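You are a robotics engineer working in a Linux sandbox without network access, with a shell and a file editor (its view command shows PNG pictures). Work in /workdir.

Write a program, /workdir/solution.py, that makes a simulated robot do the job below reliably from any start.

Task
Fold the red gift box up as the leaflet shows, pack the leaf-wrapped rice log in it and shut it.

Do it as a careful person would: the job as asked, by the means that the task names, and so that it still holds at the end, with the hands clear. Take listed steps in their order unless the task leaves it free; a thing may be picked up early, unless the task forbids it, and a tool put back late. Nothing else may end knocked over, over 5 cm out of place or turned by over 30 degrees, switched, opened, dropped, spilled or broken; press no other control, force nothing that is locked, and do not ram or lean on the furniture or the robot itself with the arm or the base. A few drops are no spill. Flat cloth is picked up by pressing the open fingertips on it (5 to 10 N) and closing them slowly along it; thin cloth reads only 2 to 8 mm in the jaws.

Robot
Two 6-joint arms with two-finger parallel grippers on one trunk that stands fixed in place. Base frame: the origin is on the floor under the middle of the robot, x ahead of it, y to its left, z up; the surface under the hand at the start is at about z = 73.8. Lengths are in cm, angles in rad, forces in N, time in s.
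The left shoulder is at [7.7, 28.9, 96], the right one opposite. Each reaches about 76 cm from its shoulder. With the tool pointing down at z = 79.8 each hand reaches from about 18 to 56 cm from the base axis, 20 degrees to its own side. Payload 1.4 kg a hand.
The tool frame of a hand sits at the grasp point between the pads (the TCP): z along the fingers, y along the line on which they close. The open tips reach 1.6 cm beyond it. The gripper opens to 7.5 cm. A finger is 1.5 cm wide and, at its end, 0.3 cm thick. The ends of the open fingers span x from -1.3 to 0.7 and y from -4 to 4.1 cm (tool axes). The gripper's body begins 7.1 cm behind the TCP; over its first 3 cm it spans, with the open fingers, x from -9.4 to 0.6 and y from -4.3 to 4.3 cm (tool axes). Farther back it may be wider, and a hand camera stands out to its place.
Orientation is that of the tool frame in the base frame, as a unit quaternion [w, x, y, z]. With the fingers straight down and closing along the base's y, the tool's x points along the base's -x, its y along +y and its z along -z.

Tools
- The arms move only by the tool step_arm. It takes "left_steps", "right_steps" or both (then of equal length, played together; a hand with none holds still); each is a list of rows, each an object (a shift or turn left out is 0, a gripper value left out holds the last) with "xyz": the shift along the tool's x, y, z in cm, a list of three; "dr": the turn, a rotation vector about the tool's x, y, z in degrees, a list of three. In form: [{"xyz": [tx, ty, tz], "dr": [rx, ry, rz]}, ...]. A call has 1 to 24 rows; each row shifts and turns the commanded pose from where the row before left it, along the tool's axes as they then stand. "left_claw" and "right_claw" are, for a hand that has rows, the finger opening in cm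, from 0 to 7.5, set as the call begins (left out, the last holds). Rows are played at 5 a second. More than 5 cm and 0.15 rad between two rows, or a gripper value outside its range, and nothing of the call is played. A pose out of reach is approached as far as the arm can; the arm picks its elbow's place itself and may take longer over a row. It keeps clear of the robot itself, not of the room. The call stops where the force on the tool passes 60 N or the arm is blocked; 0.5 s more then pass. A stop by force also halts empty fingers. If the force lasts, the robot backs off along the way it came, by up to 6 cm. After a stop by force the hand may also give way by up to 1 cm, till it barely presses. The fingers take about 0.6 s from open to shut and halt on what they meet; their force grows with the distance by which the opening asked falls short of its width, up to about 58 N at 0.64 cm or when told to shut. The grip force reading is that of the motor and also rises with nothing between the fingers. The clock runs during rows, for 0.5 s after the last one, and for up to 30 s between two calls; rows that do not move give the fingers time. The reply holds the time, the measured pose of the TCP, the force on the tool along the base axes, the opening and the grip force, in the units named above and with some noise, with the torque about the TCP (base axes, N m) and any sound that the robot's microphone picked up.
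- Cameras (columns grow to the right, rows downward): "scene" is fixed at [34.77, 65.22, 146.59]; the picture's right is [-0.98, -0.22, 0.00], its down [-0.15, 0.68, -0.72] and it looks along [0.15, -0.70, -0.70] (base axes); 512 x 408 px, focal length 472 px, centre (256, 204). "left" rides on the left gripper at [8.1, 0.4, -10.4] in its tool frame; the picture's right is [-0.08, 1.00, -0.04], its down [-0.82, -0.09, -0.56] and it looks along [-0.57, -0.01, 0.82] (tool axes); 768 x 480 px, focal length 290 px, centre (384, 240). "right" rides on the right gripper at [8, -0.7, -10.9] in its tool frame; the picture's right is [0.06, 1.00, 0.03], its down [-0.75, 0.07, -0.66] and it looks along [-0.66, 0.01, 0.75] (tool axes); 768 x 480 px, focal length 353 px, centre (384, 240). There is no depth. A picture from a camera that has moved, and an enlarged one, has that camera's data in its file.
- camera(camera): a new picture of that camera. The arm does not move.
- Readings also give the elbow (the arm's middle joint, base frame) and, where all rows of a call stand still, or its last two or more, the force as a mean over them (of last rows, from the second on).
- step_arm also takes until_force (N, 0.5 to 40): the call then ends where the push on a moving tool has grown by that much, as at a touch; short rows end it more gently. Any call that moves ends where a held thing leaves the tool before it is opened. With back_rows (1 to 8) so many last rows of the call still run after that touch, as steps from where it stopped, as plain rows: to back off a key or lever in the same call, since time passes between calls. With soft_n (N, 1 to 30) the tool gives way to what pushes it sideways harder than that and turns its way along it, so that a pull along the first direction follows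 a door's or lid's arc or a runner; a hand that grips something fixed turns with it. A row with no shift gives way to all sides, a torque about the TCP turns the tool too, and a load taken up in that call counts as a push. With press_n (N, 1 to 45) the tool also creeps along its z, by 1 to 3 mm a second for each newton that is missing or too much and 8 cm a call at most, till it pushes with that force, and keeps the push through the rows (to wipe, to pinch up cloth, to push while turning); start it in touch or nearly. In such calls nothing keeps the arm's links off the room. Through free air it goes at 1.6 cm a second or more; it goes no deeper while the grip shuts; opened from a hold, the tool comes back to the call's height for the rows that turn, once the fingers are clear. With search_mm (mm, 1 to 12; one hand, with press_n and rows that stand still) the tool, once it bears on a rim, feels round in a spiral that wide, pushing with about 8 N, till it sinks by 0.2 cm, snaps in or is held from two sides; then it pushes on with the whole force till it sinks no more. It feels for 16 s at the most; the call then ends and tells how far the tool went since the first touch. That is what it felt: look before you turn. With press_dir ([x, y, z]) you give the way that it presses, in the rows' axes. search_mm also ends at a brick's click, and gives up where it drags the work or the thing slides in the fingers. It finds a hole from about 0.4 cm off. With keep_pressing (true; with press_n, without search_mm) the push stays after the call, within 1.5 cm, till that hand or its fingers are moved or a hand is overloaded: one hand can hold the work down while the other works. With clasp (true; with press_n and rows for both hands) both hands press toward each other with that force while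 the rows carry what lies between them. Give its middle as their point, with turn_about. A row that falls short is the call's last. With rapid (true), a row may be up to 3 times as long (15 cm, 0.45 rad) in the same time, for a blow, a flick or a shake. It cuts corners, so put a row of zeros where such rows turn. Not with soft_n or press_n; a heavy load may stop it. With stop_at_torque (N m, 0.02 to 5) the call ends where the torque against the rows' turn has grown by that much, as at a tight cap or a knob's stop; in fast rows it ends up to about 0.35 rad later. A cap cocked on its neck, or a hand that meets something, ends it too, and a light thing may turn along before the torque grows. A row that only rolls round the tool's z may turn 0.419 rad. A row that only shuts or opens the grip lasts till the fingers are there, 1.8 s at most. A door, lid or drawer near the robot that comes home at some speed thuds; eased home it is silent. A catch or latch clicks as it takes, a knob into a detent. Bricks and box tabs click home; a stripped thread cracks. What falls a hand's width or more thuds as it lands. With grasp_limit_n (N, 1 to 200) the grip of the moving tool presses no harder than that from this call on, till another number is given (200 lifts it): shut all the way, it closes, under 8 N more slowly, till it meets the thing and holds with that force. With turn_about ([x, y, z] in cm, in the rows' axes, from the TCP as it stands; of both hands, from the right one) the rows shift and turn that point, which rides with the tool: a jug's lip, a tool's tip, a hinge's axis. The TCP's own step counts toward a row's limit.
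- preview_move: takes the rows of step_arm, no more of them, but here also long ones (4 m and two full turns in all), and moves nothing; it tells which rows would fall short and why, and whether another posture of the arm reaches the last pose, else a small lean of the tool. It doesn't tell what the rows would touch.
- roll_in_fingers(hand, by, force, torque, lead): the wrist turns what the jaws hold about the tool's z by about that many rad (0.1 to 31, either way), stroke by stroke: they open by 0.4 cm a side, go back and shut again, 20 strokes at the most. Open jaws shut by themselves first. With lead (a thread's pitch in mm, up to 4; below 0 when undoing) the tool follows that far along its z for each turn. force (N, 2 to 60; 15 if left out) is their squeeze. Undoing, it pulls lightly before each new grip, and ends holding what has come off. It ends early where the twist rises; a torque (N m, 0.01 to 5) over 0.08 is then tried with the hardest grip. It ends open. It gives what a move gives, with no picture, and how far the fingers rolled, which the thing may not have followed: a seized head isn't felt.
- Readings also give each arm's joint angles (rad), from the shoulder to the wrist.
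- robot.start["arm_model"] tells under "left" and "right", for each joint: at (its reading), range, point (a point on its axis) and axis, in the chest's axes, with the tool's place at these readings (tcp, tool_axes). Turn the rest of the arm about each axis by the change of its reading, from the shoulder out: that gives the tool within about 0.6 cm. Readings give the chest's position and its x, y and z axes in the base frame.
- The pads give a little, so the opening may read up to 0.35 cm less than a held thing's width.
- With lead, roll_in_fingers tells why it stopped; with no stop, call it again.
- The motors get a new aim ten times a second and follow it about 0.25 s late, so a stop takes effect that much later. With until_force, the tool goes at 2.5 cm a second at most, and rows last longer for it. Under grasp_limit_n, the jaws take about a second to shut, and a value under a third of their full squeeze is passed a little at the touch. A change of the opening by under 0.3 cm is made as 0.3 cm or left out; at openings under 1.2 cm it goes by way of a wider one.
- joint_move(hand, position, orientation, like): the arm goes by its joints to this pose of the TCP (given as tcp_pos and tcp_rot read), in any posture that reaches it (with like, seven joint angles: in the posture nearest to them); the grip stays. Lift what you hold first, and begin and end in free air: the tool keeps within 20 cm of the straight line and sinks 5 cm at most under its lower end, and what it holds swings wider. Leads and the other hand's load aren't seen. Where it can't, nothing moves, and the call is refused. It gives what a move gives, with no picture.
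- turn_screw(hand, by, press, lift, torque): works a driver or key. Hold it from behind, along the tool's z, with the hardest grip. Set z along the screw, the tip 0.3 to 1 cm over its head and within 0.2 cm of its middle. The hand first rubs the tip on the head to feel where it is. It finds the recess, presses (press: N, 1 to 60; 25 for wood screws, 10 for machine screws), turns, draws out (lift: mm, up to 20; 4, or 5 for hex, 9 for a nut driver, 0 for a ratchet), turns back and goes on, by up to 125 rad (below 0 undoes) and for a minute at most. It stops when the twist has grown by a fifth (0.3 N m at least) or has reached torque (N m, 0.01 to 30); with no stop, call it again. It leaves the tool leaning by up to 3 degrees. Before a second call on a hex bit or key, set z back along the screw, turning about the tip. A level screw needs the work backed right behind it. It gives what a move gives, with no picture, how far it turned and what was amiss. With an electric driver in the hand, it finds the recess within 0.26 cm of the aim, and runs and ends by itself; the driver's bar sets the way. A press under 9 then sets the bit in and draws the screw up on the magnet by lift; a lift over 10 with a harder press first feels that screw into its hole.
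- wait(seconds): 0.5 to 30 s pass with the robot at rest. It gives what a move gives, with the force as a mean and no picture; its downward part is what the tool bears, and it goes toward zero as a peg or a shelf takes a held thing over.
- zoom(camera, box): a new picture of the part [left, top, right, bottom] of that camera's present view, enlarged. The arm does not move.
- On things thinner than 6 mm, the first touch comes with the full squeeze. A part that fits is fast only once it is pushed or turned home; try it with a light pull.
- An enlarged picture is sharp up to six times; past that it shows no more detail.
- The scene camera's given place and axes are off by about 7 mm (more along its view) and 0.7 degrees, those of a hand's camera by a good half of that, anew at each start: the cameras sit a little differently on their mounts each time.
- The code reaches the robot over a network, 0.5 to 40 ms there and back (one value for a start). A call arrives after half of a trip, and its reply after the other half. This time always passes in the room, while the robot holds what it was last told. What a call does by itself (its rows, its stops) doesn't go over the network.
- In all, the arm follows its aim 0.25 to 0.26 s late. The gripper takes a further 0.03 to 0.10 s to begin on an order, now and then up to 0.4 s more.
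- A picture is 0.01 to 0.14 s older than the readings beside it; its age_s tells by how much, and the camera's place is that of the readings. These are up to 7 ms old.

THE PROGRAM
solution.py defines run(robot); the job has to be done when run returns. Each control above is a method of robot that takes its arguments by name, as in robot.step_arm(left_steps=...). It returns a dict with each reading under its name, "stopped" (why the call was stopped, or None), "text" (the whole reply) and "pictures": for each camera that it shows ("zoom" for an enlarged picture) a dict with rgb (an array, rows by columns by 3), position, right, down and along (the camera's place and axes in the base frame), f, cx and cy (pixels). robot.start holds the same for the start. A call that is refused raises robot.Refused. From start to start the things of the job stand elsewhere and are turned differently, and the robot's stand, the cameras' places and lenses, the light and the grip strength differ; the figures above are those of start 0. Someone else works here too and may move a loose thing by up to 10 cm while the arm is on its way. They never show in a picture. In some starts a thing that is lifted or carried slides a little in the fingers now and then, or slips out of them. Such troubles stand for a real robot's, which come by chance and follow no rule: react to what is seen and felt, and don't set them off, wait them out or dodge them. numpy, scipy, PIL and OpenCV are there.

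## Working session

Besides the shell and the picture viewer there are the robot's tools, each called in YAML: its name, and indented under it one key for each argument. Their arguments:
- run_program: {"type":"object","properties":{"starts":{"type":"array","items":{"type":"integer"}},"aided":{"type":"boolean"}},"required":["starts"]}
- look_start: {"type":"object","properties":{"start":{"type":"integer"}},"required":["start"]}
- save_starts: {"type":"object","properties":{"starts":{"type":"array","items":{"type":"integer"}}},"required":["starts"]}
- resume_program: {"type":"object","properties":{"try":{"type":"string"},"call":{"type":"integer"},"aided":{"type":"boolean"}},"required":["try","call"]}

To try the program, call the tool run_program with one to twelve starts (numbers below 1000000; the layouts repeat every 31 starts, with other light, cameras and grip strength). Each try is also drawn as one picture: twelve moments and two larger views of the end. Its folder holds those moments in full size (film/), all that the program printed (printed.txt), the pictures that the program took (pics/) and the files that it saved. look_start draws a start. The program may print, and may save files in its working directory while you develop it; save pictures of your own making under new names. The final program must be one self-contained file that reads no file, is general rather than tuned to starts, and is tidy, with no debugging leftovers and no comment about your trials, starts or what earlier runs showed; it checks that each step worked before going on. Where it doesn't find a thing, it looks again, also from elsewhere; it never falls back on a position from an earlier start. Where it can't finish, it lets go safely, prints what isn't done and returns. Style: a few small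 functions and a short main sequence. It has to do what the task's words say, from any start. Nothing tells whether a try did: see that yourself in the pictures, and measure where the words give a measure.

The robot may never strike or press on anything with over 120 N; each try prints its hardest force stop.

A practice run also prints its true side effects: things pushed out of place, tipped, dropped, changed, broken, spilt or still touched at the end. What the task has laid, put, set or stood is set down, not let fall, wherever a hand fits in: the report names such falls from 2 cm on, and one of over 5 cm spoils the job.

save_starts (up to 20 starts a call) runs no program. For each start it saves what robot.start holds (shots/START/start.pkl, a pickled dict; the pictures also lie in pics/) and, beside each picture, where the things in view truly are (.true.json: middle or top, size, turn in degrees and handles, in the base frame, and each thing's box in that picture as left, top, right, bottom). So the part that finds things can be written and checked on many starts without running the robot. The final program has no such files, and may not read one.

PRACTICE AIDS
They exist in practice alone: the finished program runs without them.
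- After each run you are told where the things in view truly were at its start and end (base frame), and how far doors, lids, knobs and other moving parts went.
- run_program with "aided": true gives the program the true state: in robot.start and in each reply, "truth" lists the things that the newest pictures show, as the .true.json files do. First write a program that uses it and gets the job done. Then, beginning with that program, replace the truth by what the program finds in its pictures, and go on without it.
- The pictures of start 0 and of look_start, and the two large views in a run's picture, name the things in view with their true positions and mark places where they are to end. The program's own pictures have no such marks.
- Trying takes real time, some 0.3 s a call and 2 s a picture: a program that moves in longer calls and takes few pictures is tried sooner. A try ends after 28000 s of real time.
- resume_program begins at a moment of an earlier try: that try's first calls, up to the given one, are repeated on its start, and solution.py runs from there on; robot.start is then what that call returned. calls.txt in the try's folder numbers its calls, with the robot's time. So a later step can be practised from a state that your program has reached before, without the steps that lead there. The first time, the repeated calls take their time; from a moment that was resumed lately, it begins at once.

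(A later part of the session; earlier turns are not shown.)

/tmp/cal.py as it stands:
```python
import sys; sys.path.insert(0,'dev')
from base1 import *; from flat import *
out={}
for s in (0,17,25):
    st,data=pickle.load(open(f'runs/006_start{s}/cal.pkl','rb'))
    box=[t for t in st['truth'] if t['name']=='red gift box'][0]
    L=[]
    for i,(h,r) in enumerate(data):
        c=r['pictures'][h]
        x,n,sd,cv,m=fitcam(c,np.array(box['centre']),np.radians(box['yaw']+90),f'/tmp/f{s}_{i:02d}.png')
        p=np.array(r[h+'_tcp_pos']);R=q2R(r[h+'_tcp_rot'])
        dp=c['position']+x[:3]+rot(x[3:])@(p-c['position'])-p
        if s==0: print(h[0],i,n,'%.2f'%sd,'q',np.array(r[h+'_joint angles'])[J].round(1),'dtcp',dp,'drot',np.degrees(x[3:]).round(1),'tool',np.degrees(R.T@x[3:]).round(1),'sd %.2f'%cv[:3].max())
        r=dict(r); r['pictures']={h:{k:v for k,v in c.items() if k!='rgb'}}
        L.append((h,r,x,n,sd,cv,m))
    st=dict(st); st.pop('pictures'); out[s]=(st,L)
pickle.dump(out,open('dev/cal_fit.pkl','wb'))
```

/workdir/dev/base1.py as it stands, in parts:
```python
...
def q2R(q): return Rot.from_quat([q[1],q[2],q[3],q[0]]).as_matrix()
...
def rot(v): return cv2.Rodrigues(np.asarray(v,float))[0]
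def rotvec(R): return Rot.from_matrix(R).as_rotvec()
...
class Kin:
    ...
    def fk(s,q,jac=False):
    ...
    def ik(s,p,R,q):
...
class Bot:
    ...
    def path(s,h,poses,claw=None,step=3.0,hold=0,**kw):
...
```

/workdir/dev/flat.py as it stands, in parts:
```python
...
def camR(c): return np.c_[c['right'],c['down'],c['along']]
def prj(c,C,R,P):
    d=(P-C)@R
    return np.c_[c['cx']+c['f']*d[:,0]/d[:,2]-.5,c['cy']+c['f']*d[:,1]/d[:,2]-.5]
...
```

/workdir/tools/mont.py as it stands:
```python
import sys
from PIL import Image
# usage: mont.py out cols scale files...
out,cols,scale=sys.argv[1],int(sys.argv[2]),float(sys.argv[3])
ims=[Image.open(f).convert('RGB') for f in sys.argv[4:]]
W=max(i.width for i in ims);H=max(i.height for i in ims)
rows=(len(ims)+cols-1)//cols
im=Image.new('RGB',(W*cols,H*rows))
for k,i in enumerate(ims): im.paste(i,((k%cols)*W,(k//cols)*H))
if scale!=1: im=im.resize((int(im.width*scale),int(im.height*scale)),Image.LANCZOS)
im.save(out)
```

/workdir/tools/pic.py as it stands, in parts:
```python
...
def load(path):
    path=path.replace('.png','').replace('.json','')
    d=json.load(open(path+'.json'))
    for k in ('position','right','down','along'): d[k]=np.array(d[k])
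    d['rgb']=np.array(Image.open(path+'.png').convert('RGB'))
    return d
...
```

View /tmp/m.png

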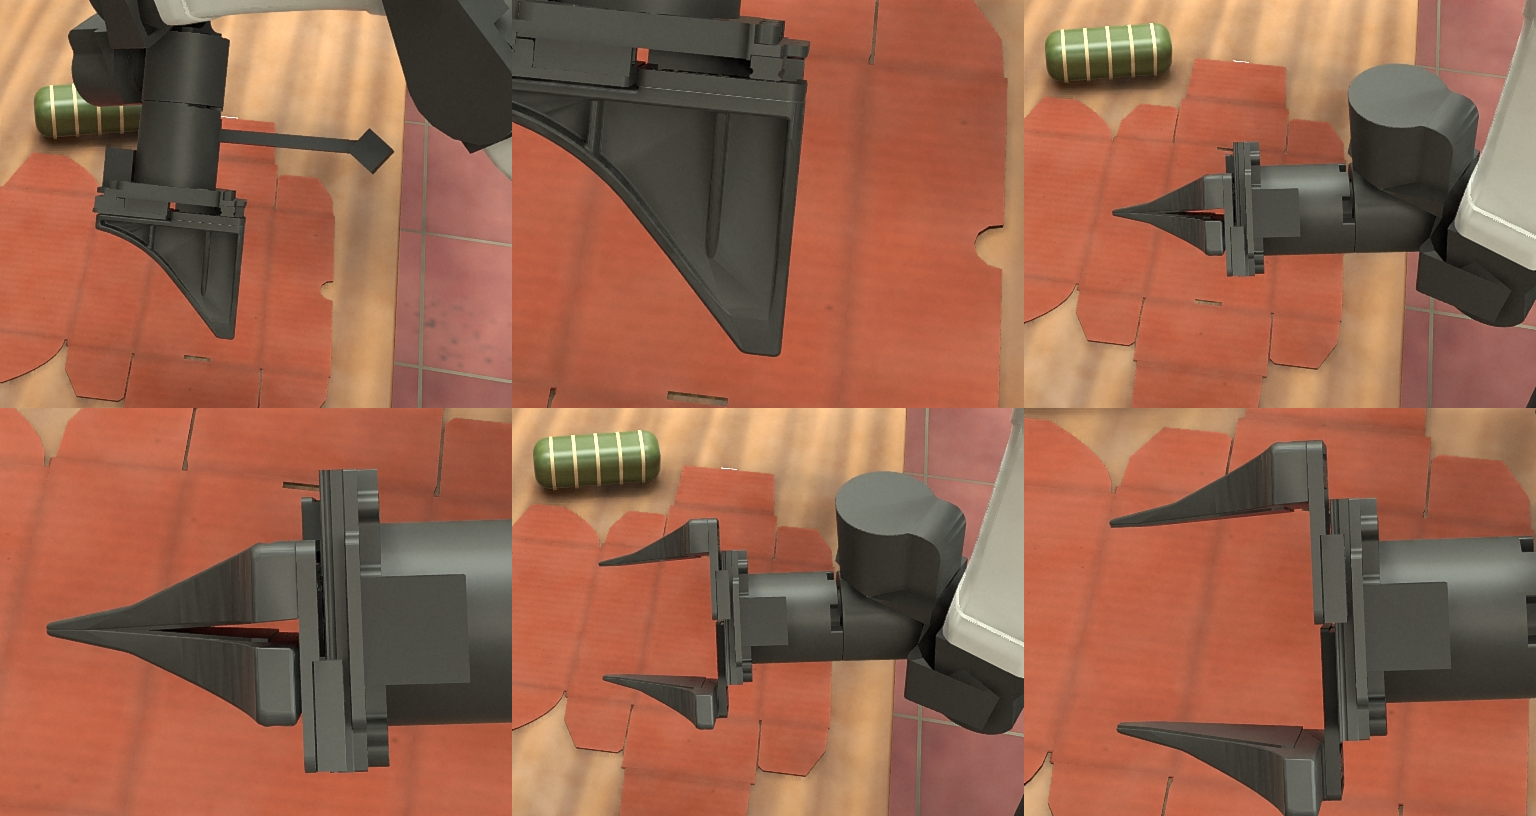

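```bash
cd /workdir && python3 - <<'E'
s=open('/tmp/cal.py').read()
s=s.replace("p=np.array(r[h+'_tcp_pos']);R=q2R(r[h+'_tcp_rot'])","""K=Kin(st,h); c0=st['pictures'][h]; Rm=K.R0.T@camR(c0); pm=K.R0.T@(c0['position']-K.p0)
        R=Rot.from_matrix(camR(c)@Rm.T).as_matrix(); p=c['position']-R@pm; q,e=K.ik(p,R,K.at); r.update(q=q,p=p,R=R)""").replace("np.array(r[h+'_joint angles'])[J]","q")
open('/tmp/cal.py','w').write(s)
E
rm /tmp/m.png; python3 /tmp/cal.py && python3 tools/mont.py /tmp/m.png 3 0.6 /tmp/f0_0[0-2].png /tmp/f25_2[2-4].png
```

```text
l 0 186 0.27 q [ 0.3  0.5  1.7  0.8  1.3 -0.8] dtcp [-0.41  1.13  0.05] drot [-0.5  5.4  3. ] tool [ 3.9  1.4 -4.6] sd 0.03
l 1 162 0.32 q [0.3 0.6 1.6 0.8 1.3 1.8] dtcp [ 0.43  1.08 -0.09] drot [-0.3  5.2  2.7] tool [-4.   0.2 -4.3] sd 0.07
l 2 182 0.22 q [0.8 1.1 0.8 1.3 1.9 0.6] dtcp [ 0.41  1.42 -0.29] drot [1.6 3.8 3.5] tool [-1.1  5.  -1.8] sd 0.05
l 3 198 0.19 q [0.5 0.6 1.4 1.1 1.4 1.4] dtcp [0.49 0.91 0.11] drot [1.2 4.6 3.1] tool [-3.9  1.8 -3.7] sd 0.08
l 4 177 0.30 q [0.3 0.6 1.8 0.5 1.  1.3] dtcp [0.68 1.09 0.21] drot [-0.2  5.5  2.4] tool [-2.3  1.6 -5.3] sd 0.07
l 5 206 0.27 q [ 0.   0.7  1.5  1.1  0.9 -0.4] dtcp [0.31 0.25 1.13] drot [-1.8  4.7  3.4] tool [ 3.   0.7 -5.3] sd 0.05
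l 6 214 0.20 q [0.4 0.1 2.1 0.6 1.3 0.9] dtcp [ 0.15  0.83 -0.07] drot [0.1 5.1 2.6] tool [-2.4  3.  -4.2] sd 0.10
l 7 212 0.22 q [ 0.4  0.1  2.   0.7  1.6 -0.2] dtcp [-0.57  0.51 -0.15] drot [-0.8  4.9  2.5] tool [ 2.7  3.7 -3.1] sd 0.07
l 8 173 0.24 q [0.7 0.6 1.5 0.9 1.8 1.6] dtcp [ 0.53  1.41 -0.43] drot [1.5 4.4 3. ] tool [-4.9  1.4 -2.2] sd 0.07
l 9 171 0.30 q [0.4 0.3 2.3 0.1 1.3 1.3] dtcp [ 0.27  1.04 -0.37] drot [-0.1  5.3  1.9] tool [-3.3  1.9 -4.1] sd 0.08
l 10 147 0.25 q [ 0.7  0.9  1.   1.   1.9 -0.8] dtcp [-0.06  1.69 -0.65] drot [0.9 4.8 3. ] tool [ 5.   2.1 -1.8] sd 0.05
l 11 192 0.21 q [ 0.6  0.6  1.3  1.2  1.6 -0.4] dtcp [-0.1   1.06  0.1 ] drot [0.6 4.6 3.4] tool [ 3.4  3.3 -3.3] sd 0.07
l 12 200 0.24 q [ 0.3  0.4  1.7  0.7  1.3 -1.8] dtcp [-0.42  1.24 -0.64] drot [-0.4  5.7  2.4] tool [ 3.8 -2.4 -4.2] sd 0.04
l 13 155 0.30 q [ 0.8  0.8  1.1  1.3  1.8 -1. ] dtcp [ 0.19  1.53 -0.  ] drot [1.5 4.2 4. ] tool [ 5.4  0.3 -2.7] sd 0.06
l 14 177 0.27 q [ 0.8  0.5  1.8  0.7  1.9 -0.9] dtcp [ 0.03  1.75 -0.77] drot [1.3 4.8 2.8] tool [ 5.3  1.4 -1.6] sd 0.05
l 15 183 0.23 q [0.3 0.5 1.8 0.5 1.1 1.5] dtcp [0.48 1.03 0.01] drot [-0.2  5.3  2.3] tool [-3.2  1.3 -4.7] sd 0.08
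l 16 207 0.23 q [0.7 0.6 1.4 1.1 1.8 0.5] dtcp [ 0.07  0.98 -0.03] drot [1.3 4.3 3.3] tool [-1.   4.9 -2.5] sd 0.09
l 17 215 0.24 q [ 0.4  0.7  1.2  1.2  1.5 -1.6] dtcp [-0.38  1.22 -0.11] drot [-0.1  5.2  3.2] tool [ 4.2 -2.2 -3.8] sd 0.05
l 18 183 0.28 q [ 0.8  0.8  1.   1.4  1.9 -0.6] dtcp [ 0.15  1.42 -0.18] drot [1.2 4.1 3.7] tool [ 4.5  2.7 -2. ] sd 0.09
l 19 169 0.25 q [ 0.4  0.6  1.6  0.8  1.3 -0. ] dtcp [-0.2   0.84  0.19] drot [-0.1  5.3  2.7] tool [ 1.7  3.6 -4.4] sd 0.07
l 20 198 0.24 q [0.7 0.8 1.2 1.2 1.9 0.7] dtcp [ 0.39  1.11 -0.02] drot [1.2 3.8 3.6] tool [-1.6  4.7 -2.1] sd 0.06
l 21 210 0.25 q [0.5 0.1 2.2 0.6 1.6 1. ] dtcp [-0.13  0.58 -0.18] drot [0.2 4.6 2.3] tool [-2.8  3.4 -2.8] sd 0.09
r 22 115 0.23 q [ 0.4  0.4  2.2 -0.   1.   1.6] dtcp [ 1.38 -0.21 -1.5 ] drot [-1.1  3.1  1.1] tool [3.1 0.7 1.2] sd 0.07
r 23 193 0.21 q [ 0.8  0.3  2.   0.4  1.9 -1.4] dtcp [ 0.79 -0.9  -2.23] drot [-3.   3.6  1.4] tool [-4.1 -0.4 -2.5] sd 0.04
r 24 144 0.23 q [1.  0.6 1.6 0.6 1.9 0. ] dtcp [ 1.26 -1.09 -1.62] drot [-3.7  3.1  1.2] tool [-0.7  4.3 -2.3] sd 0.07
r 25 114 0.22 q [ 0.8  1.   0.9  1.2  1.7 -1.2] dtcp [ 0.15 -1.   -1.69] drot [-2.8  3.4  1.3] tool [-4.2  0.7 -1.7] sd 0.12
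r 26 145 0.22 q [0.5 0.8 1.2 1.1 1.2 0.7] dtcp [ 0.69 -0.09 -0.95] drot [-1.1  3.5  1.2] tool [1.9 3.3 0.4] sd 0.06
r 27 135 0.24 q [0.6 0.5 1.7 0.7 1.4 1.2] dtcp [ 1.04 -0.8  -1.37] drot [-1.7  3.5  1.2] tool [ 3.4  2.3 -0.5] sd 0.06
r 28 104 0.27 q [ 0.8  1.2  0.6  1.3  1.7 -1.6] dtcp [-0.8  -1.45 -1.91] drot [-2.5  4.2  1.1] tool [-4.5 -1.5 -1.6] sd 0.05
r 29 130 0.21 q [0.8 0.3 2.2 0.1 1.6 1.9] dtcp [ 1.47 -1.32 -2.  ] drot [-3.   3.   1.5] tool [ 4.2 -0.5 -1.6] sd 0.13
r 30 151 0.23 q [ 0.6  0.4  1.9  0.4  1.4 -1.4] dtcp [ 0.01 -0.23 -1.81] drot [-1.9  3.4  1.5] tool [-4.2  0.  -0.5] sd 0.06
r 31 147 0.17 q [0.8 0.8 1.2 0.9 1.5 1.5] dtcp [ 1.29 -1.27 -1.64] drot [-2.6  3.2  1.1] tool [ 4.1  0.9 -0.8] sd 0.08
r 32 106 0.24 q [ 1.1  0.7  1.5  0.7  2.3 -1.1] dtcp [ 1.67 -1.39 -1.95] drot [-4.7  2.8  0.9] tool [-3.5  1.1 -4.1] sd 0.13
r 33 147 0.20 q [0.9 0.3 2.  0.2 1.8 1.8] dtcp [ 1.6  -1.21 -2.07] drot [-3.6  2.8  1.8] tool [ 4.2  0.2 -2.5] sd 0.11
r 34 148 0.24 q [1.  1.1 0.7 1.3 2.  0.4] dtcp [ 1.13 -1.29 -1.36] drot [-3.3  3.4  0.8] tool [ 0.6  4.1 -2.4] sd 0.08
r 35 189 0.25 q [0.5 0.5 1.6 0.8 1.2 0.5] dtcp [ 0.65 -0.12 -1.  ] drot [-1.4  3.5  1.3] tool [1.  3.8 0.1] sd 0.05
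r 36 129 0.21 q [0.4 0.7 1.3 0.8 1.1 1.6] dtcp [ 0.89 -0.33 -1.52] drot [-1.2  3.3  1.3] tool [3.7 0.7 0.5] sd 0.09
r 37 141 0.21 q [ 0.8  0.9  1.   1.1  1.7 -0.3] dtcp [ 0.58 -0.84 -1.24] drot [-2.3  3.6  1. ] tool [-2.2  3.6 -1.3] sd 0.05
r 38 157 0.21 q [ 1.2  0.9  1.1  1.2  2.3 -1.4] dtcp [ 1.49 -1.71 -1.61] drot [-4.3  2.8  0.6] tool [-3.3 -0.3 -4. ] sd 0.10
r 39 125 0.22 q [0.7 0.8 1.3 0.9 1.6 0.4] dtcp [ 0.81 -0.77 -1.29] drot [-2.2  3.7  1.2] tool [ 1.1  4.2 -1.1] sd 0.08
r 40 116 0.23 q [0.6 0.9 1.  1.1 1.5 1.8] dtcp [ 0.71 -1.13 -1.58] drot [-1.9  3.6  1.3] tool [ 4.2 -0.2 -0.8] sd 0.11
r 41 144 0.18 q [0.7 0.6 1.5 0.7 1.4 1.2] dtcp [ 1.14 -0.91 -1.55] drot [-2.3  3.3  1.2] tool [ 3.6  2.2 -0.5] sd 0.06
r 42 128 0.24 q [0.9 0.7 1.5 0.6 1.6 1.9] dtcp [ 1.51 -1.51 -2.01] drot [-3.   2.9  1.4] tool [ 4.2 -0.8 -1.1] sd 0.07
r 43 158 0.21 q [0.6 0.3 1.9 0.6 1.1 1.7] dtcp [ 1.03 -0.51 -1.69] drot [-1.8  3.1  1.3] tool [3.8 0.2 0.5] sd 0.13
```

View /tmp/m.png

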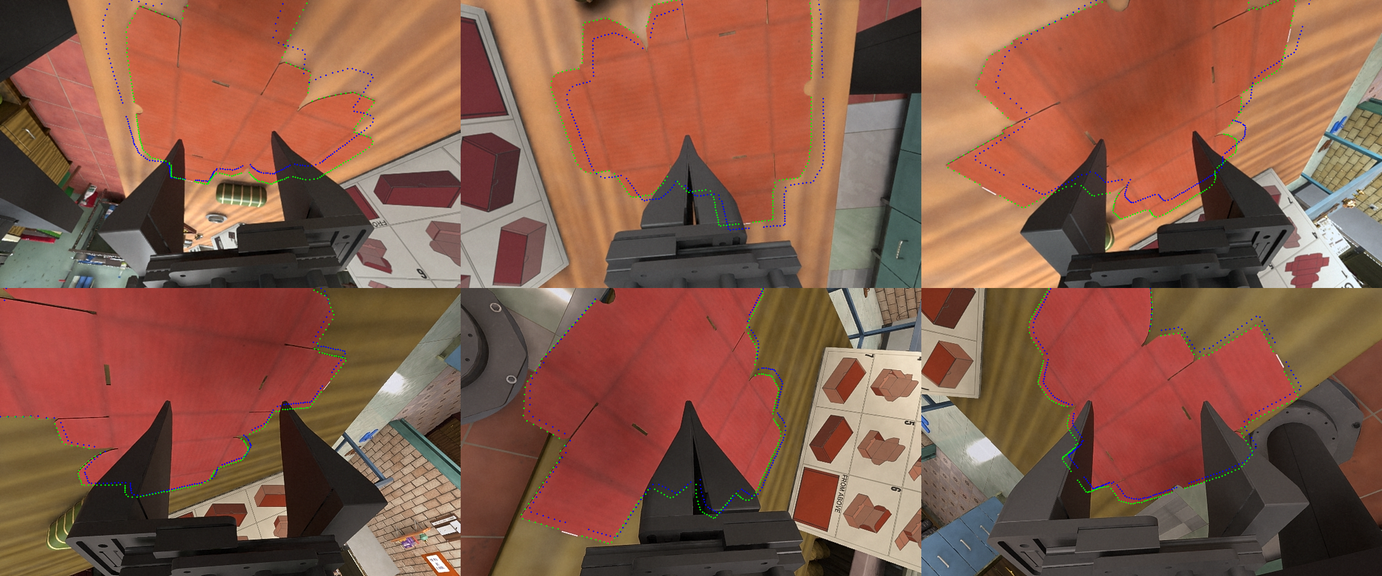

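```bash
cd /workdir && cat > /tmp/cal2.py <<'E'
import sys; sys.path.insert(0,'dev')
from base1 import *; from flat import *
out=pickle.load(open('dev/cal_fit.pkl','rb'))
def grav(K,q):
    p,R,Jm,P=K.fk(q,True); A=Jm[3:].T
    ms=[(1,1.47,(P[1]+P[2])/2),(2,0.98,(P[2]+P[3])/2),(3,0.47,(P[3]*.2+P[4]*.8)),(4,0.4,P[5]-R[:,2]*3.5),(5,0.7,p+R@[-4.0,0,-9])]
    return np.array([sum(A[j]@np.cross(c-P[j],[0,0,-9.81*m])/100 for k,m,c in ms if k>=j) for j in range(6)])
def run(model,show=False):
  for s,(st,L) in out.items():
    cen=np.array([t for t in st['truth'] if t['name']=='red gift box'][0]['centre'])
    Ks={h:Kin(st,h) for h in ('left','right')}
    D=[];prev={}
    for h,r,x,n,sd,cv,m in L:
        q=r['q']; dq=np.sign(q-prev.get(h,np.array([0,0.31,1.566,1.25,1.57,0]))); prev[h]=q
        if n<80 or sd>0.45: continue
        c=r['pictures'][h]; K=Ks[h]
        D.append((h,q,grav(K,q),dq,c['position']+x[:3],rot(x[3:])@camR(c),r['R'].T@(c['position']-r['p']),r['R'].T@camR(c)))
    NP=36
    def res(z,raw=False):
        o=[]
        for h,q,g,dq,C,Rc,pm,Rm in D:
            y=z[4:4+NP] if h=='left' else z[4+NP:]
            qq=q+y[:6]+y[12:18]*g*('sag' in model)+y[18:24]*dq*('bl' in model)+y[24:30]*(q-Ks[h].at)*('gain' in model)+y[30:36]*np.tanh(g/0.1)*('play' in model)
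            p,R=Ks[h].fk(qq)
            Rb=rot([0,0,z[3]]); C=cen+Rb@(C-cen)+z[:3]; Rc=Rb@Rc
            Rt=Rc@(rot(y[9:12])@Rm).T; pt=C-Rt@(pm+y[6:9])
            o.append(np.r_[pt-p,rotvec(Rt@R.T)*15])
        if raw: return np.array(o)
        pr=np.r_[[0.05]*6,[0.3]*3,[0.007]*3,[0.01]*6,[0.005]*6,[0.01]*6,[0.005]*6]
        return np.r_[np.ravel(o)/0.05,z/np.r_[0.04,0.04,0.04,0.005,pr,pr]]
    sol=least_squares(res,np.zeros(4+2*NP),method='lm',max_nfev=400); z=sol.x; o=res(z,True)
    print(model,s,len(D),'rms',np.round(np.sqrt((o**2).mean(0)),3).tolist(),'max',abs(o).max().round(2))
    if show:
        for y in (z[4:4+NP],z[4+NP:]): print('  off',np.degrees(y[:6]),'cam',y[6:9],np.degrees(y[9:12]),'sag',np.degrees(y[13:18]),*[(n,np.degrees(y[k:k+6])) for n,k in (('bl',18),('gain',24),('play',30)) if n in model])
run(''); run('sag',True); run('sag bl'); run('sag gain'); run('sag play',True)
E
python3 /tmp/cal2.py
```

```text
 0 44 rms [0.148, 0.147, 0.113, 0.052, 0.048, 0.047] max 0.55
 17 44 rms [0.191, 0.147, 0.108, 0.059, 0.062, 0.051] max 0.77
 25 44 rms [0.073, 0.082, 0.092, 0.049, 0.048, 0.05] max 0.19
sag 0 44 rms [0.123, 0.146, 0.111, 0.076, 0.055, 0.049] max 0.55
  off [-1.82  1.99 -2.58  4.36 -1.96  0.88] cam [ 0.02 -0.12 -0.02] [ 0.11 -0.23  0.03] sag [-0.02  0.11  1.09 -0.92  0.15]
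  off [-1.27  1.22 -1.15  4.2  -1.02 -1.72] cam [-0.58  0.41  1.45] [ 0.03 -0.03 -0.16] sag [-0.01 -0.1   0.94 -0.38  0.03]
sag 17 44 rms [0.163, 0.141, 0.113, 0.072, 0.068, 0.053] max 0.73
  off [ 0.93  1.   -1.    2.24  2.51 -1.31] cam [-0.33  0.07  0.54] [ 0.12 -0.29 -0.  ] sag [-0.04 -0.01  0.9  -1.07  0.09]
  off [-1.23  1.42 -1.21  5.58  1.5  -0.55] cam [-0.99  0.63  1.3 ] [-0.29 -0.23 -0.26] sag [ 0.01 -0.21  0.89 -1.37 -0.  ]
sag 25 44 rms [0.062, 0.08, 0.08, 0.044, 0.041, 0.049] max 0.2
  off [-0.67 -1.49  0.57 -1.17 -2.19 -2.79] cam [ 0.16  0.14 -0.22] [ 0.2   0.03 -0.01] sag [0.09 0.06 0.68 0.32 0.19]
  off [-0.07 -0.13 -0.11 -0.1   0.05 -2.3 ] cam [0.31 0.03 0.58] [-0.36 -0.01 -0.05] sag [ 0.04 -0.05  0.58  0.49  0.09]
sag bl 0 44 rms [0.125, 0.119, 0.109, 0.072, 0.053, 0.036] max 0.61
sag bl 17 44 rms [0.14, 0.129, 0.106, 0.069, 0.062, 0.04] max 0.65
sag bl 25 44 rms [0.042, 0.057, 0.077, 0.043, 0.037, 0.032] max 0.16
sag gain 0 44 rms [0.122, 0.13, 0.107, 0.068, 0.049, 0.055] max 0.55
sag gain 17 44 rms [0.148, 0.12, 0.094, 0.062, 0.052, 0.087] max 0.69
sag gain 25 44 rms [0.061, 0.076, 0.078, 0.04, 0.037, 0.044] max 0.21
sag play 0 44 rms [0.121, 0.146, 0.111, 0.075, 0.053, 0.047] max 0.53
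  off [-1.81  1.96 -2.62  4.38 -1.96  0.89] cam [ 0.02 -0.12 -0.02] [ 0.11 -0.23  0.03] sag [-0.02  0.12  1.14 -1.07  0.12] ('play', array([ 0.  ,  0.02, -0.03, -0.03,  0.04,  0.3 ]))
  off [-1.27  1.18 -0.98  3.89 -1.03 -1.72] cam [-0.58  0.41  1.45] [ 0.03 -0.03 -0.17] sag [-0.01 -0.13  0.85 -0.88  0.02] ('play', array([ 0.  ,  0.01, -0.01,  0.36,  0.14,  0.05]))
sag play 17 44 rms [0.163, 0.138, 0.11, 0.075, 0.067, 0.054] max 0.73
  off [ 0.92  1.05 -0.7   2.26  2.5  -1.31] cam [-0.33  0.07  0.54] [ 0.11 -0.29 -0.  ] sag [-0.04 -0.07  0.55 -1.18  0.08] ('play', array([ 0.  ,  0.01, -0.01,  0.16,  0.02,  0.19]))
  off [-1.23  1.47 -1.43  5.67  1.52 -0.57] cam [-0.99  0.64  1.29] [-0.29 -0.22 -0.25] sag [ 0.01 -0.17  1.   -0.17  0.  ] ('play', array([ 0.  ,  0.01, -0.01, -0.16, -0.31,  0.  ]))
sag play 25 44 rms [0.059, 0.077, 0.081, 0.044, 0.036, 0.048] max 0.19
  off [-0.67 -1.4   1.15 -1.19 -2.19 -2.77] cam [ 0.16  0.14 -0.23] [ 0.18  0.02 -0.01] sag [ 0.08 -0.05  0.28 -0.23  0.15] ('play', array([ 0.  , -0.01,  0.01,  0.2 ,  0.11,  0.37]))
  off [-0.07 -0.12 -0.02 -0.24  0.05 -2.29] cam [0.31 0.03 0.59] [-0.36 -0.01 -0.05] sag [ 0.04 -0.06  0.52  0.2   0.07] ('play', array([ 0.  , -0.  , -0.  ,  0.17,  0.07,  0.17]))
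```

```bash
cd /workdir && cat > /tmp/cal3.py <<'E'
import sys; sys.path.insert(0,'dev')
from base1 import *; from flat import *
out=pickle.load(open('dev/cal_fit.pkl','rb'))
def grav(K,q):
    p,R,Jm,P=K.fk(q,True); A=Jm[3:].T
    ms=[(1,1.47,(P[1]+P[2])/2),(2,0.98,(P[2]+P[3])/2),(3,0.47,(P[3]*.2+P[4]*.8)),(4,0.4,P[5]-R[:,2]*3.5),(5,0.7,p+R@[-4.0,0,-9])]
    return np.array([sum(A[j]@np.cross(c-P[j],[0,0,-9.81*m])/100 for k,m,c in ms if k>=j) for j in range(6)])
G={'off':[0.05]*6,'cp':[0.5]*3,'cr':[0.007]*3,'sag':[0.01]*6,'bl':[0.005]*6,'f':[0.05],'c':[5,5],'base':[2]*3,'link':[0.3]*9,'brot':[0.02]*3}
def run(model,show=False):
  keys=['off','cp','cr']+model.split(); pr=np.concatenate([G[k] for k in keys]); NP=len(pr)
  def unpack(y):
    d={k:np.zeros(len(v)) for k,v in G.items()};i=0
    for k in keys: d[k]=y[i:i+len(G[k])]; i+=len(G[k])
    return d
  for s,(st,L) in out.items():
   for hand in ('left','right'):
    K=Kin(st,hand); pt0=K.pt.copy()
    D=[];prev=np.array([0,0.31,1.566,1.25,1.57,0])
    for h,r,x,n,sd,cv,m in L:
        if h!=hand: continue
        q=r['q']; dq=np.sign(q-prev); prev=q
        if n<80 or sd>0.45: continue
        c=r['pictures'][h]
        D.append((q,grav(K,q),dq,c,m,r['R'].T@(c['position']-r['p']),r['R'].T@camR(c)))
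    def res(z):
        o=[];y=unpack(z*pr); K.pt=pt0.copy(); K.pt[2:5]+=y['link'].reshape(3,3)
        for q,g,dq,c,(P,tg,n),pm,Rm in D:
            p,R=K.fk(q+y['off']+y['sag']*g+y['bl']*dq); B=rot(y['brot']); p=pt0[0]+B@(p-pt0[0]); R=B@R
            cc=dict(f=c['f']*(1+y['f'][0]),cx=c['cx']+y['c'][0],cy=c['cy']+y['c'][1])
            o.append(((prj(cc,p+y['base']+R@(pm+y['cp']),R@rot(y['cr'])@Rm,P)-tg)*n).sum(1))
        return np.r_[np.concatenate(o)/3,z]
    sol=least_squares(res,np.zeros(NP),max_nfev=15); y=unpack(sol.x*pr)
    print(model,s,hand[0],'rms px %.2f'%(sol.fun[:-NP].std()*3),*([f"{k} {np.degrees(y[k]) if k in ('off','cr','sag','bl','brot') else y[k]*(100 if k=='f' else 1)}" for k in keys if k!='cr'] if show else []),end='\n' if show else '; ')
  print()
run(''); run('f c'); run('base',True); run('base bl',True); run('base bl sag'); run('base bl f c'); run('base bl link')
E
python3 /tmp/cal3.py
```

```text
 0 l rms px 2.76;  0 r rms px 3.17;  17 l rms px 2.72;  17 r rms px 4.20;  25 l rms px 1.35;  25 r rms px 1.18; 
f c 0 l rms px 2.72; f c 0 r rms px 3.10; f c 17 l rms px 2.67; f c 17 r rms px 4.19; f c 25 l rms px 1.34; f c 25 r rms px 1.15; 
base 0 l rms px 1.35 off [-1.61  0.44  0.75  3.54 -2.54  1.56] cp [ 0.11 -0.23 -0.36] base [1.68 0.1  0.04]
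base 0 r rms px 2.17 off [-0.4   0.46 -0.6   4.47 -0.99 -1.41] cp [-0.56  0.41  1.2 ] base [ 1.58 -0.19 -0.07]
base 17 l rms px 1.03 off [ 0.27 -0.4   1.63  1.09  2.21 -0.96] cp [-0.29  0.01  0.16] base [ 1.24 -0.54  0.2 ]
base 17 r rms px 3.17 off [ 0.33  1.76 -0.9   5.    1.46 -0.03] cp [-0.75  0.61  1.39] base [ 2.13 -0.23  1.  ]
base 25 l rms px 1.26 off [-0.66 -0.08  1.37 -1.77 -2.63 -2.97] cp [ 0.18  0.06 -0.38] base [0.19 0.27 0.41]
base 25 r rms px 1.12 off [-0.58  0.48 -0.05 -0.25 -0.14 -2.43] cp [0.3  0.02 0.41] base [-0.2   0.34  0.15]

base bl 0 l rms px 1.20 off [-1.76  0.75  0.12  3.89 -2.49  1.43] cp [ 0.14 -0.26 -0.43] base [ 1.51  0.03 -0.07] bl [-0.15 -0.01  0.01 -0.04 -0.07  0.04]
base bl 0 r rms px 2.03 off [-0.41  0.73 -0.88  4.5  -0.96 -1.47] cp [-0.52  0.39  1.06] base [ 1.52 -0.18 -0.13] bl [-0.1  -0.02 -0.03 -0.02  0.02 -0.05]
base bl 17 l rms px 0.83 off [ 0.09 -0.17  1.    1.47  2.24 -1.16] cp [-0.28  0.    0.1 ] base [ 1.01 -0.59  0.03] bl [-0.12  0.01  0.03 -0.02  0.02 -0.01]
base bl 17 r rms px 2.66 off [ 0.55  1.33 -0.62  5.03  1.64  0.1 ] cp [-0.59  0.63  1.24] base [ 2.23 -0.17  0.6 ] bl [-0.25 -0.01 -0.21 -0.07 -0.03 -0.2 ]
base bl 25 l rms px 1.04 off [-0.96  0.18  0.62 -1.28 -2.62 -3.29] cp [ 0.2   0.05 -0.5 ] base [-0.07  0.12  0.16] bl [-0.13  0.01  0.04 -0.03  0.   -0.05]
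base bl 25 r rms px 0.81 off [-0.5   0.5  -0.27 -0.08 -0.13 -2.39] cp [0.36 0.02 0.35] base [-0.19  0.31 -0.01] bl [-0.13 -0.01 -0.03 -0.03 -0.06 -0.09]

base bl sag 0 l rms px 0.96; base bl sag 0 r rms px 1.95; base bl sag 17 l rms px 0.61; base bl sag 17 r rms px 2.58; base bl sag 25 l rms px 0.77; base bl sag 25 r rms px 0.72; 
base bl f c 0 l rms px 1.19; base bl f c 0 r rms px 2.02; base bl f c 17 l rms px 0.83; base bl f c 17 r rms px 2.66; base bl f c 25 l rms px 1.03; base bl f c 25 r rms px 0.79; 
base bl link 0 l rms px 0.89; base bl link 0 r rms px 1.77; base bl link 17 l rms px 0.65; base bl link 17 r rms px 2.30; base bl link 25 l rms px 0.81; base bl link 25 r rms px 0.71; 
```

```bash
cd /workdir && python3 - <<'E'
s=open('/tmp/cal3.py').read()
s=s[:s.index("run(''); run('f c')")]
s=s.replace("        return np.r_[np.concatenate(o)/3,z]","        res.o=o\n        return np.r_[np.concatenate(o)/3,z]").replace("max_nfev=15)","max_nfev=25,loss='soft_l1',f_scale=0.3)")
s=s.replace("  print()\n","    res(sol.x); print('   ',np.array([np.sqrt((o**2).mean()) for o in res.o]).round(1).tolist())\n    if s==17 and hand=='right':\n      for d,o in zip(D,res.o): print('      ',d[0].round(1),len(o),'%.1f'%np.sqrt((o**2).mean()),d[3]['age_s']) if np.sqrt((o**2).mean())>2.3 else 0\n")
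s+="run('base bl sag',True)\n"
s+='''
for s,(st,L) in out.items():
  for h in ('left','right'):
    K=Kin(st,h); print(s,h,K.p0-st[h+'_tcp_pos'],[r['pictures'][h]['f'] for hh,r,*_ in L if hh==h][:2], K.R0.T@(K.pt[5]-K.p0),np.linalg.norm(np.diff(K.pt,axis=0),axis=1),K.pt[0])
'''
exec(s)
E
```

```text
base bl sag 0 l rms px 0.96 off [-1.84 -0.9  -0.44  3.94 -2.4   1.34] cp [ 0.15 -0.26 -0.1 ] base [ 1.52 -0.08 -0.08] bl [-0.13 -0.04  0.03  0.04 -0.1   0.  ] sag [-0.    0.1   0.14  0.87  0.88  1.3 ]
    [0.7, 0.9, 1.1, 0.7, 0.7, 1.0, 0.7, 0.5, 0.8, 0.6, 1.1, 1.1, 1.0, 1.5, 1.2, 0.8, 1.5, 1.1, 0.8, 0.5, 0.9, 0.9]
base bl sag 0 r rms px 2.24 off [-0.42 -0.91  0.09  4.1  -1.03 -1.54] cp [-0.44  0.42  1.08] base [ 1.77 -0.05 -0.36] bl [-0.13 -0.05 -0.02  0.    0.02 -0.02] sag [ 0.    0.08 -0.03  0.56  0.8  -0.  ]
    [0.5, 0.7, 1.4, 0.5, 0.6, 0.6, 10.9, 0.4, 0.3, 0.8, 1.3, 0.4, 2.6, 0.5, 1.0, 0.6, 1.0, 1.8, 0.5, 0.5, 1.0, 0.5]
base bl sag 17 l rms px 0.61 off [ 0.05 -1.36  0.69  1.77  2.29 -1.23] cp [-0.3   0.03  0.3 ] base [ 1.01 -0.64 -0.07] bl [-0.12 -0.01  0.03 -0.   -0.02 -0.04] sag [0.   0.08 0.06 0.59 0.43 0.04]
    [0.5, 0.5, 0.4, 0.7, 0.7, 0.7, 0.5, 0.6, 0.4, 0.6, 0.6, 0.9, 0.6, 0.9, 0.5, 0.8, 0.8, 0.4, 0.5, 0.7, 0.6, 0.4]
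base bl sag 17 r rms px 2.91 off [ 0.07  0.1  -0.49  5.05  1.53 -0.55] cp [-0.77  0.6   1.12] base [2.06 0.09 0.14] bl [-0.19  0.   -0.14 -0.02 -0.03 -0.09] sag [-0.    0.04  0.03  0.51  0.04 -0.11]
    [0.9, 0.7, 2.5, 4.4, 1.4, 1.4, 1.3, 0.8, 0.8, 1.9, 0.7, 0.9, 0.4, 2.4, 1.5, 1.4, 1.1, 0.3, 1.3, 11.4, 3.1, 1.2]
       [ 0.5  0.9  1.   1.2  1.3 -0.9] 176 2.5 0.117
       [0.5 1.1 0.9 1.3 0.9 0.5] 142 4.4 0.109
       [ 0.9  0.9  1.   1.1  1.7 -1.5] 156 2.4 0.121
       [ 0.6  1.1  0.6  1.4  1.3 -0.9] 147 11.4 0.108
       [ 1.3  0.7  1.6  0.8  2.3 -0.9] 143 3.1 0.115
base bl sag 25 l rms px 0.77 off [-0.92 -1.95  0.43 -0.95 -2.56 -3.31] cp [ 0.19  0.07 -0.28] base [ 0.09  0.04 -0.11] bl [-0.12 -0.01  0.06  0.04 -0.03 -0.05] sag [0.   0.12 0.1  0.71 0.74 0.14]
    [0.8, 0.5, 0.5, 1.0, 0.7, 0.6, 0.5, 0.6, 0.7, 1.2, 0.4, 0.8, 1.0, 0.5, 0.8, 0.9, 0.7, 0.8, 0.8, 0.8, 0.9, 0.9]
base bl sag 25 r rms px 0.72 off [-0.5  -0.71 -0.12 -0.15 -0.07 -2.44] cp [0.35 0.02 0.56] base [-0.13  0.4  -0.02] bl [-0.13 -0.02  0.01  0.04 -0.04 -0.07] sag [ 0.    0.06  0.04  0.52  1.15 -0.02]
    [0.4, 0.5, 0.6, 0.6, 0.6, 0.8, 0.5, 0.6, 1.8, 0.4, 0.6, 0.4, 0.5, 0.6, 1.2, 0.8, 0.5, 0.4, 0.6, 0.5, 0.7, 0.7]
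0 left [0.01 0.02 0.  ] [290.0, 290.0] [ -4.4   0.  -13.1] [ 4.55 26.4  25.23  8.39  5.3 ] [ 6.01 30.   91.91]
0 right [ 0.02  0.01 -0.02] [353.4, 353.4] [ -4.4   0.  -13.1] [ 4.55 26.4  25.23  8.38  5.3 ] [  6.01 -30.    91.91]
17 left [0.03 0.   0.01] [292.1, 292.1] [ -4.39   0.   -13.09] [ 4.55 26.4  25.22  8.38  5.31] [ 6.01 30.   91.92]
17 right [-0.    0.    0.02] [286.5, 286.5] [ -4.39   0.   -13.1 ] [ 4.55 26.4  25.22  8.39  5.3 ] [  6.01 -30.    91.92]
25 left [ 0.    0.03 -0.02] [316.4, 316.4] [ -4.4  -0.  -13.1] [ 4.55 26.4  25.23  8.39  5.3 ] [ 6.   30.01 91.91]
25 right [ 0.03  0.01 -0.02] [347.9, 347.9] [ -4.4   0.  -13.1] [ 4.55 26.4  25.22  8.39  5.3 ] [  6.   -29.99  91.91]
```

```bash
cd /workdir
cat > /tmp/tips.py <<'E'
import sys; sys.path.insert(0,'dev')
from base1 import *; from flat import *
cp={(0,'left'):[0.15,-0.26,-0.1],(0,'right'):[-0.44,0.42,1.08],(17,'left'):[-0.3,0.03,0.3],(17,'right'):[-0.77,0.6,1.12],(25,'left'):[0.19,0.07,-0.28],(25,'right'):[0.35,0.02,0.56]}
tiles=[]
for s in (0,17,25):
    st,data=pickle.load(open(f'runs/006_start{s}/cal.pkl','rb'))
    for h,i0 in (('left',0),('right',22)):
        K=Kin(st,h); c0=st['pictures'][h]; Rm=K.R0.T@camR(c0); pm=K.R0.T@(c0['position']-K.p0)+cp[s,h]
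        row=[]
        for i,y in ((0,-3.85),(0,3.85),(1,0)):
            im=np.median([data[i0+i+2*k][1]['pictures'][h]['rgb'] for k in range(8)],0).astype(np.uint8)
            a=prj(c0,pm,Rm,np.array([[0.55,y,1.6],[-0.45,y,1.6]])); u,v=a[0].round().astype(int)
            t=cv2.resize(im[v-15:v+25,u-20:u+20],None,fx=5,fy=5,interpolation=cv2.INTER_NEAREST)
            t=np.clip(t*1.6,0,255).astype(np.uint8)
            for p in a: cv2.circle(t,(int((p[0]-u+20.5)*5),int((p[1]-v+15.5)*5)),3,(0,255,0),-1)
            row.append(t)
        tiles.append(np.vstack(row))
cv2.imwrite('/tmp/m.png',np.hstack(tiles)[...,::-1])
E
python3 /tmp/tips.py
```

```text
(no output)
```

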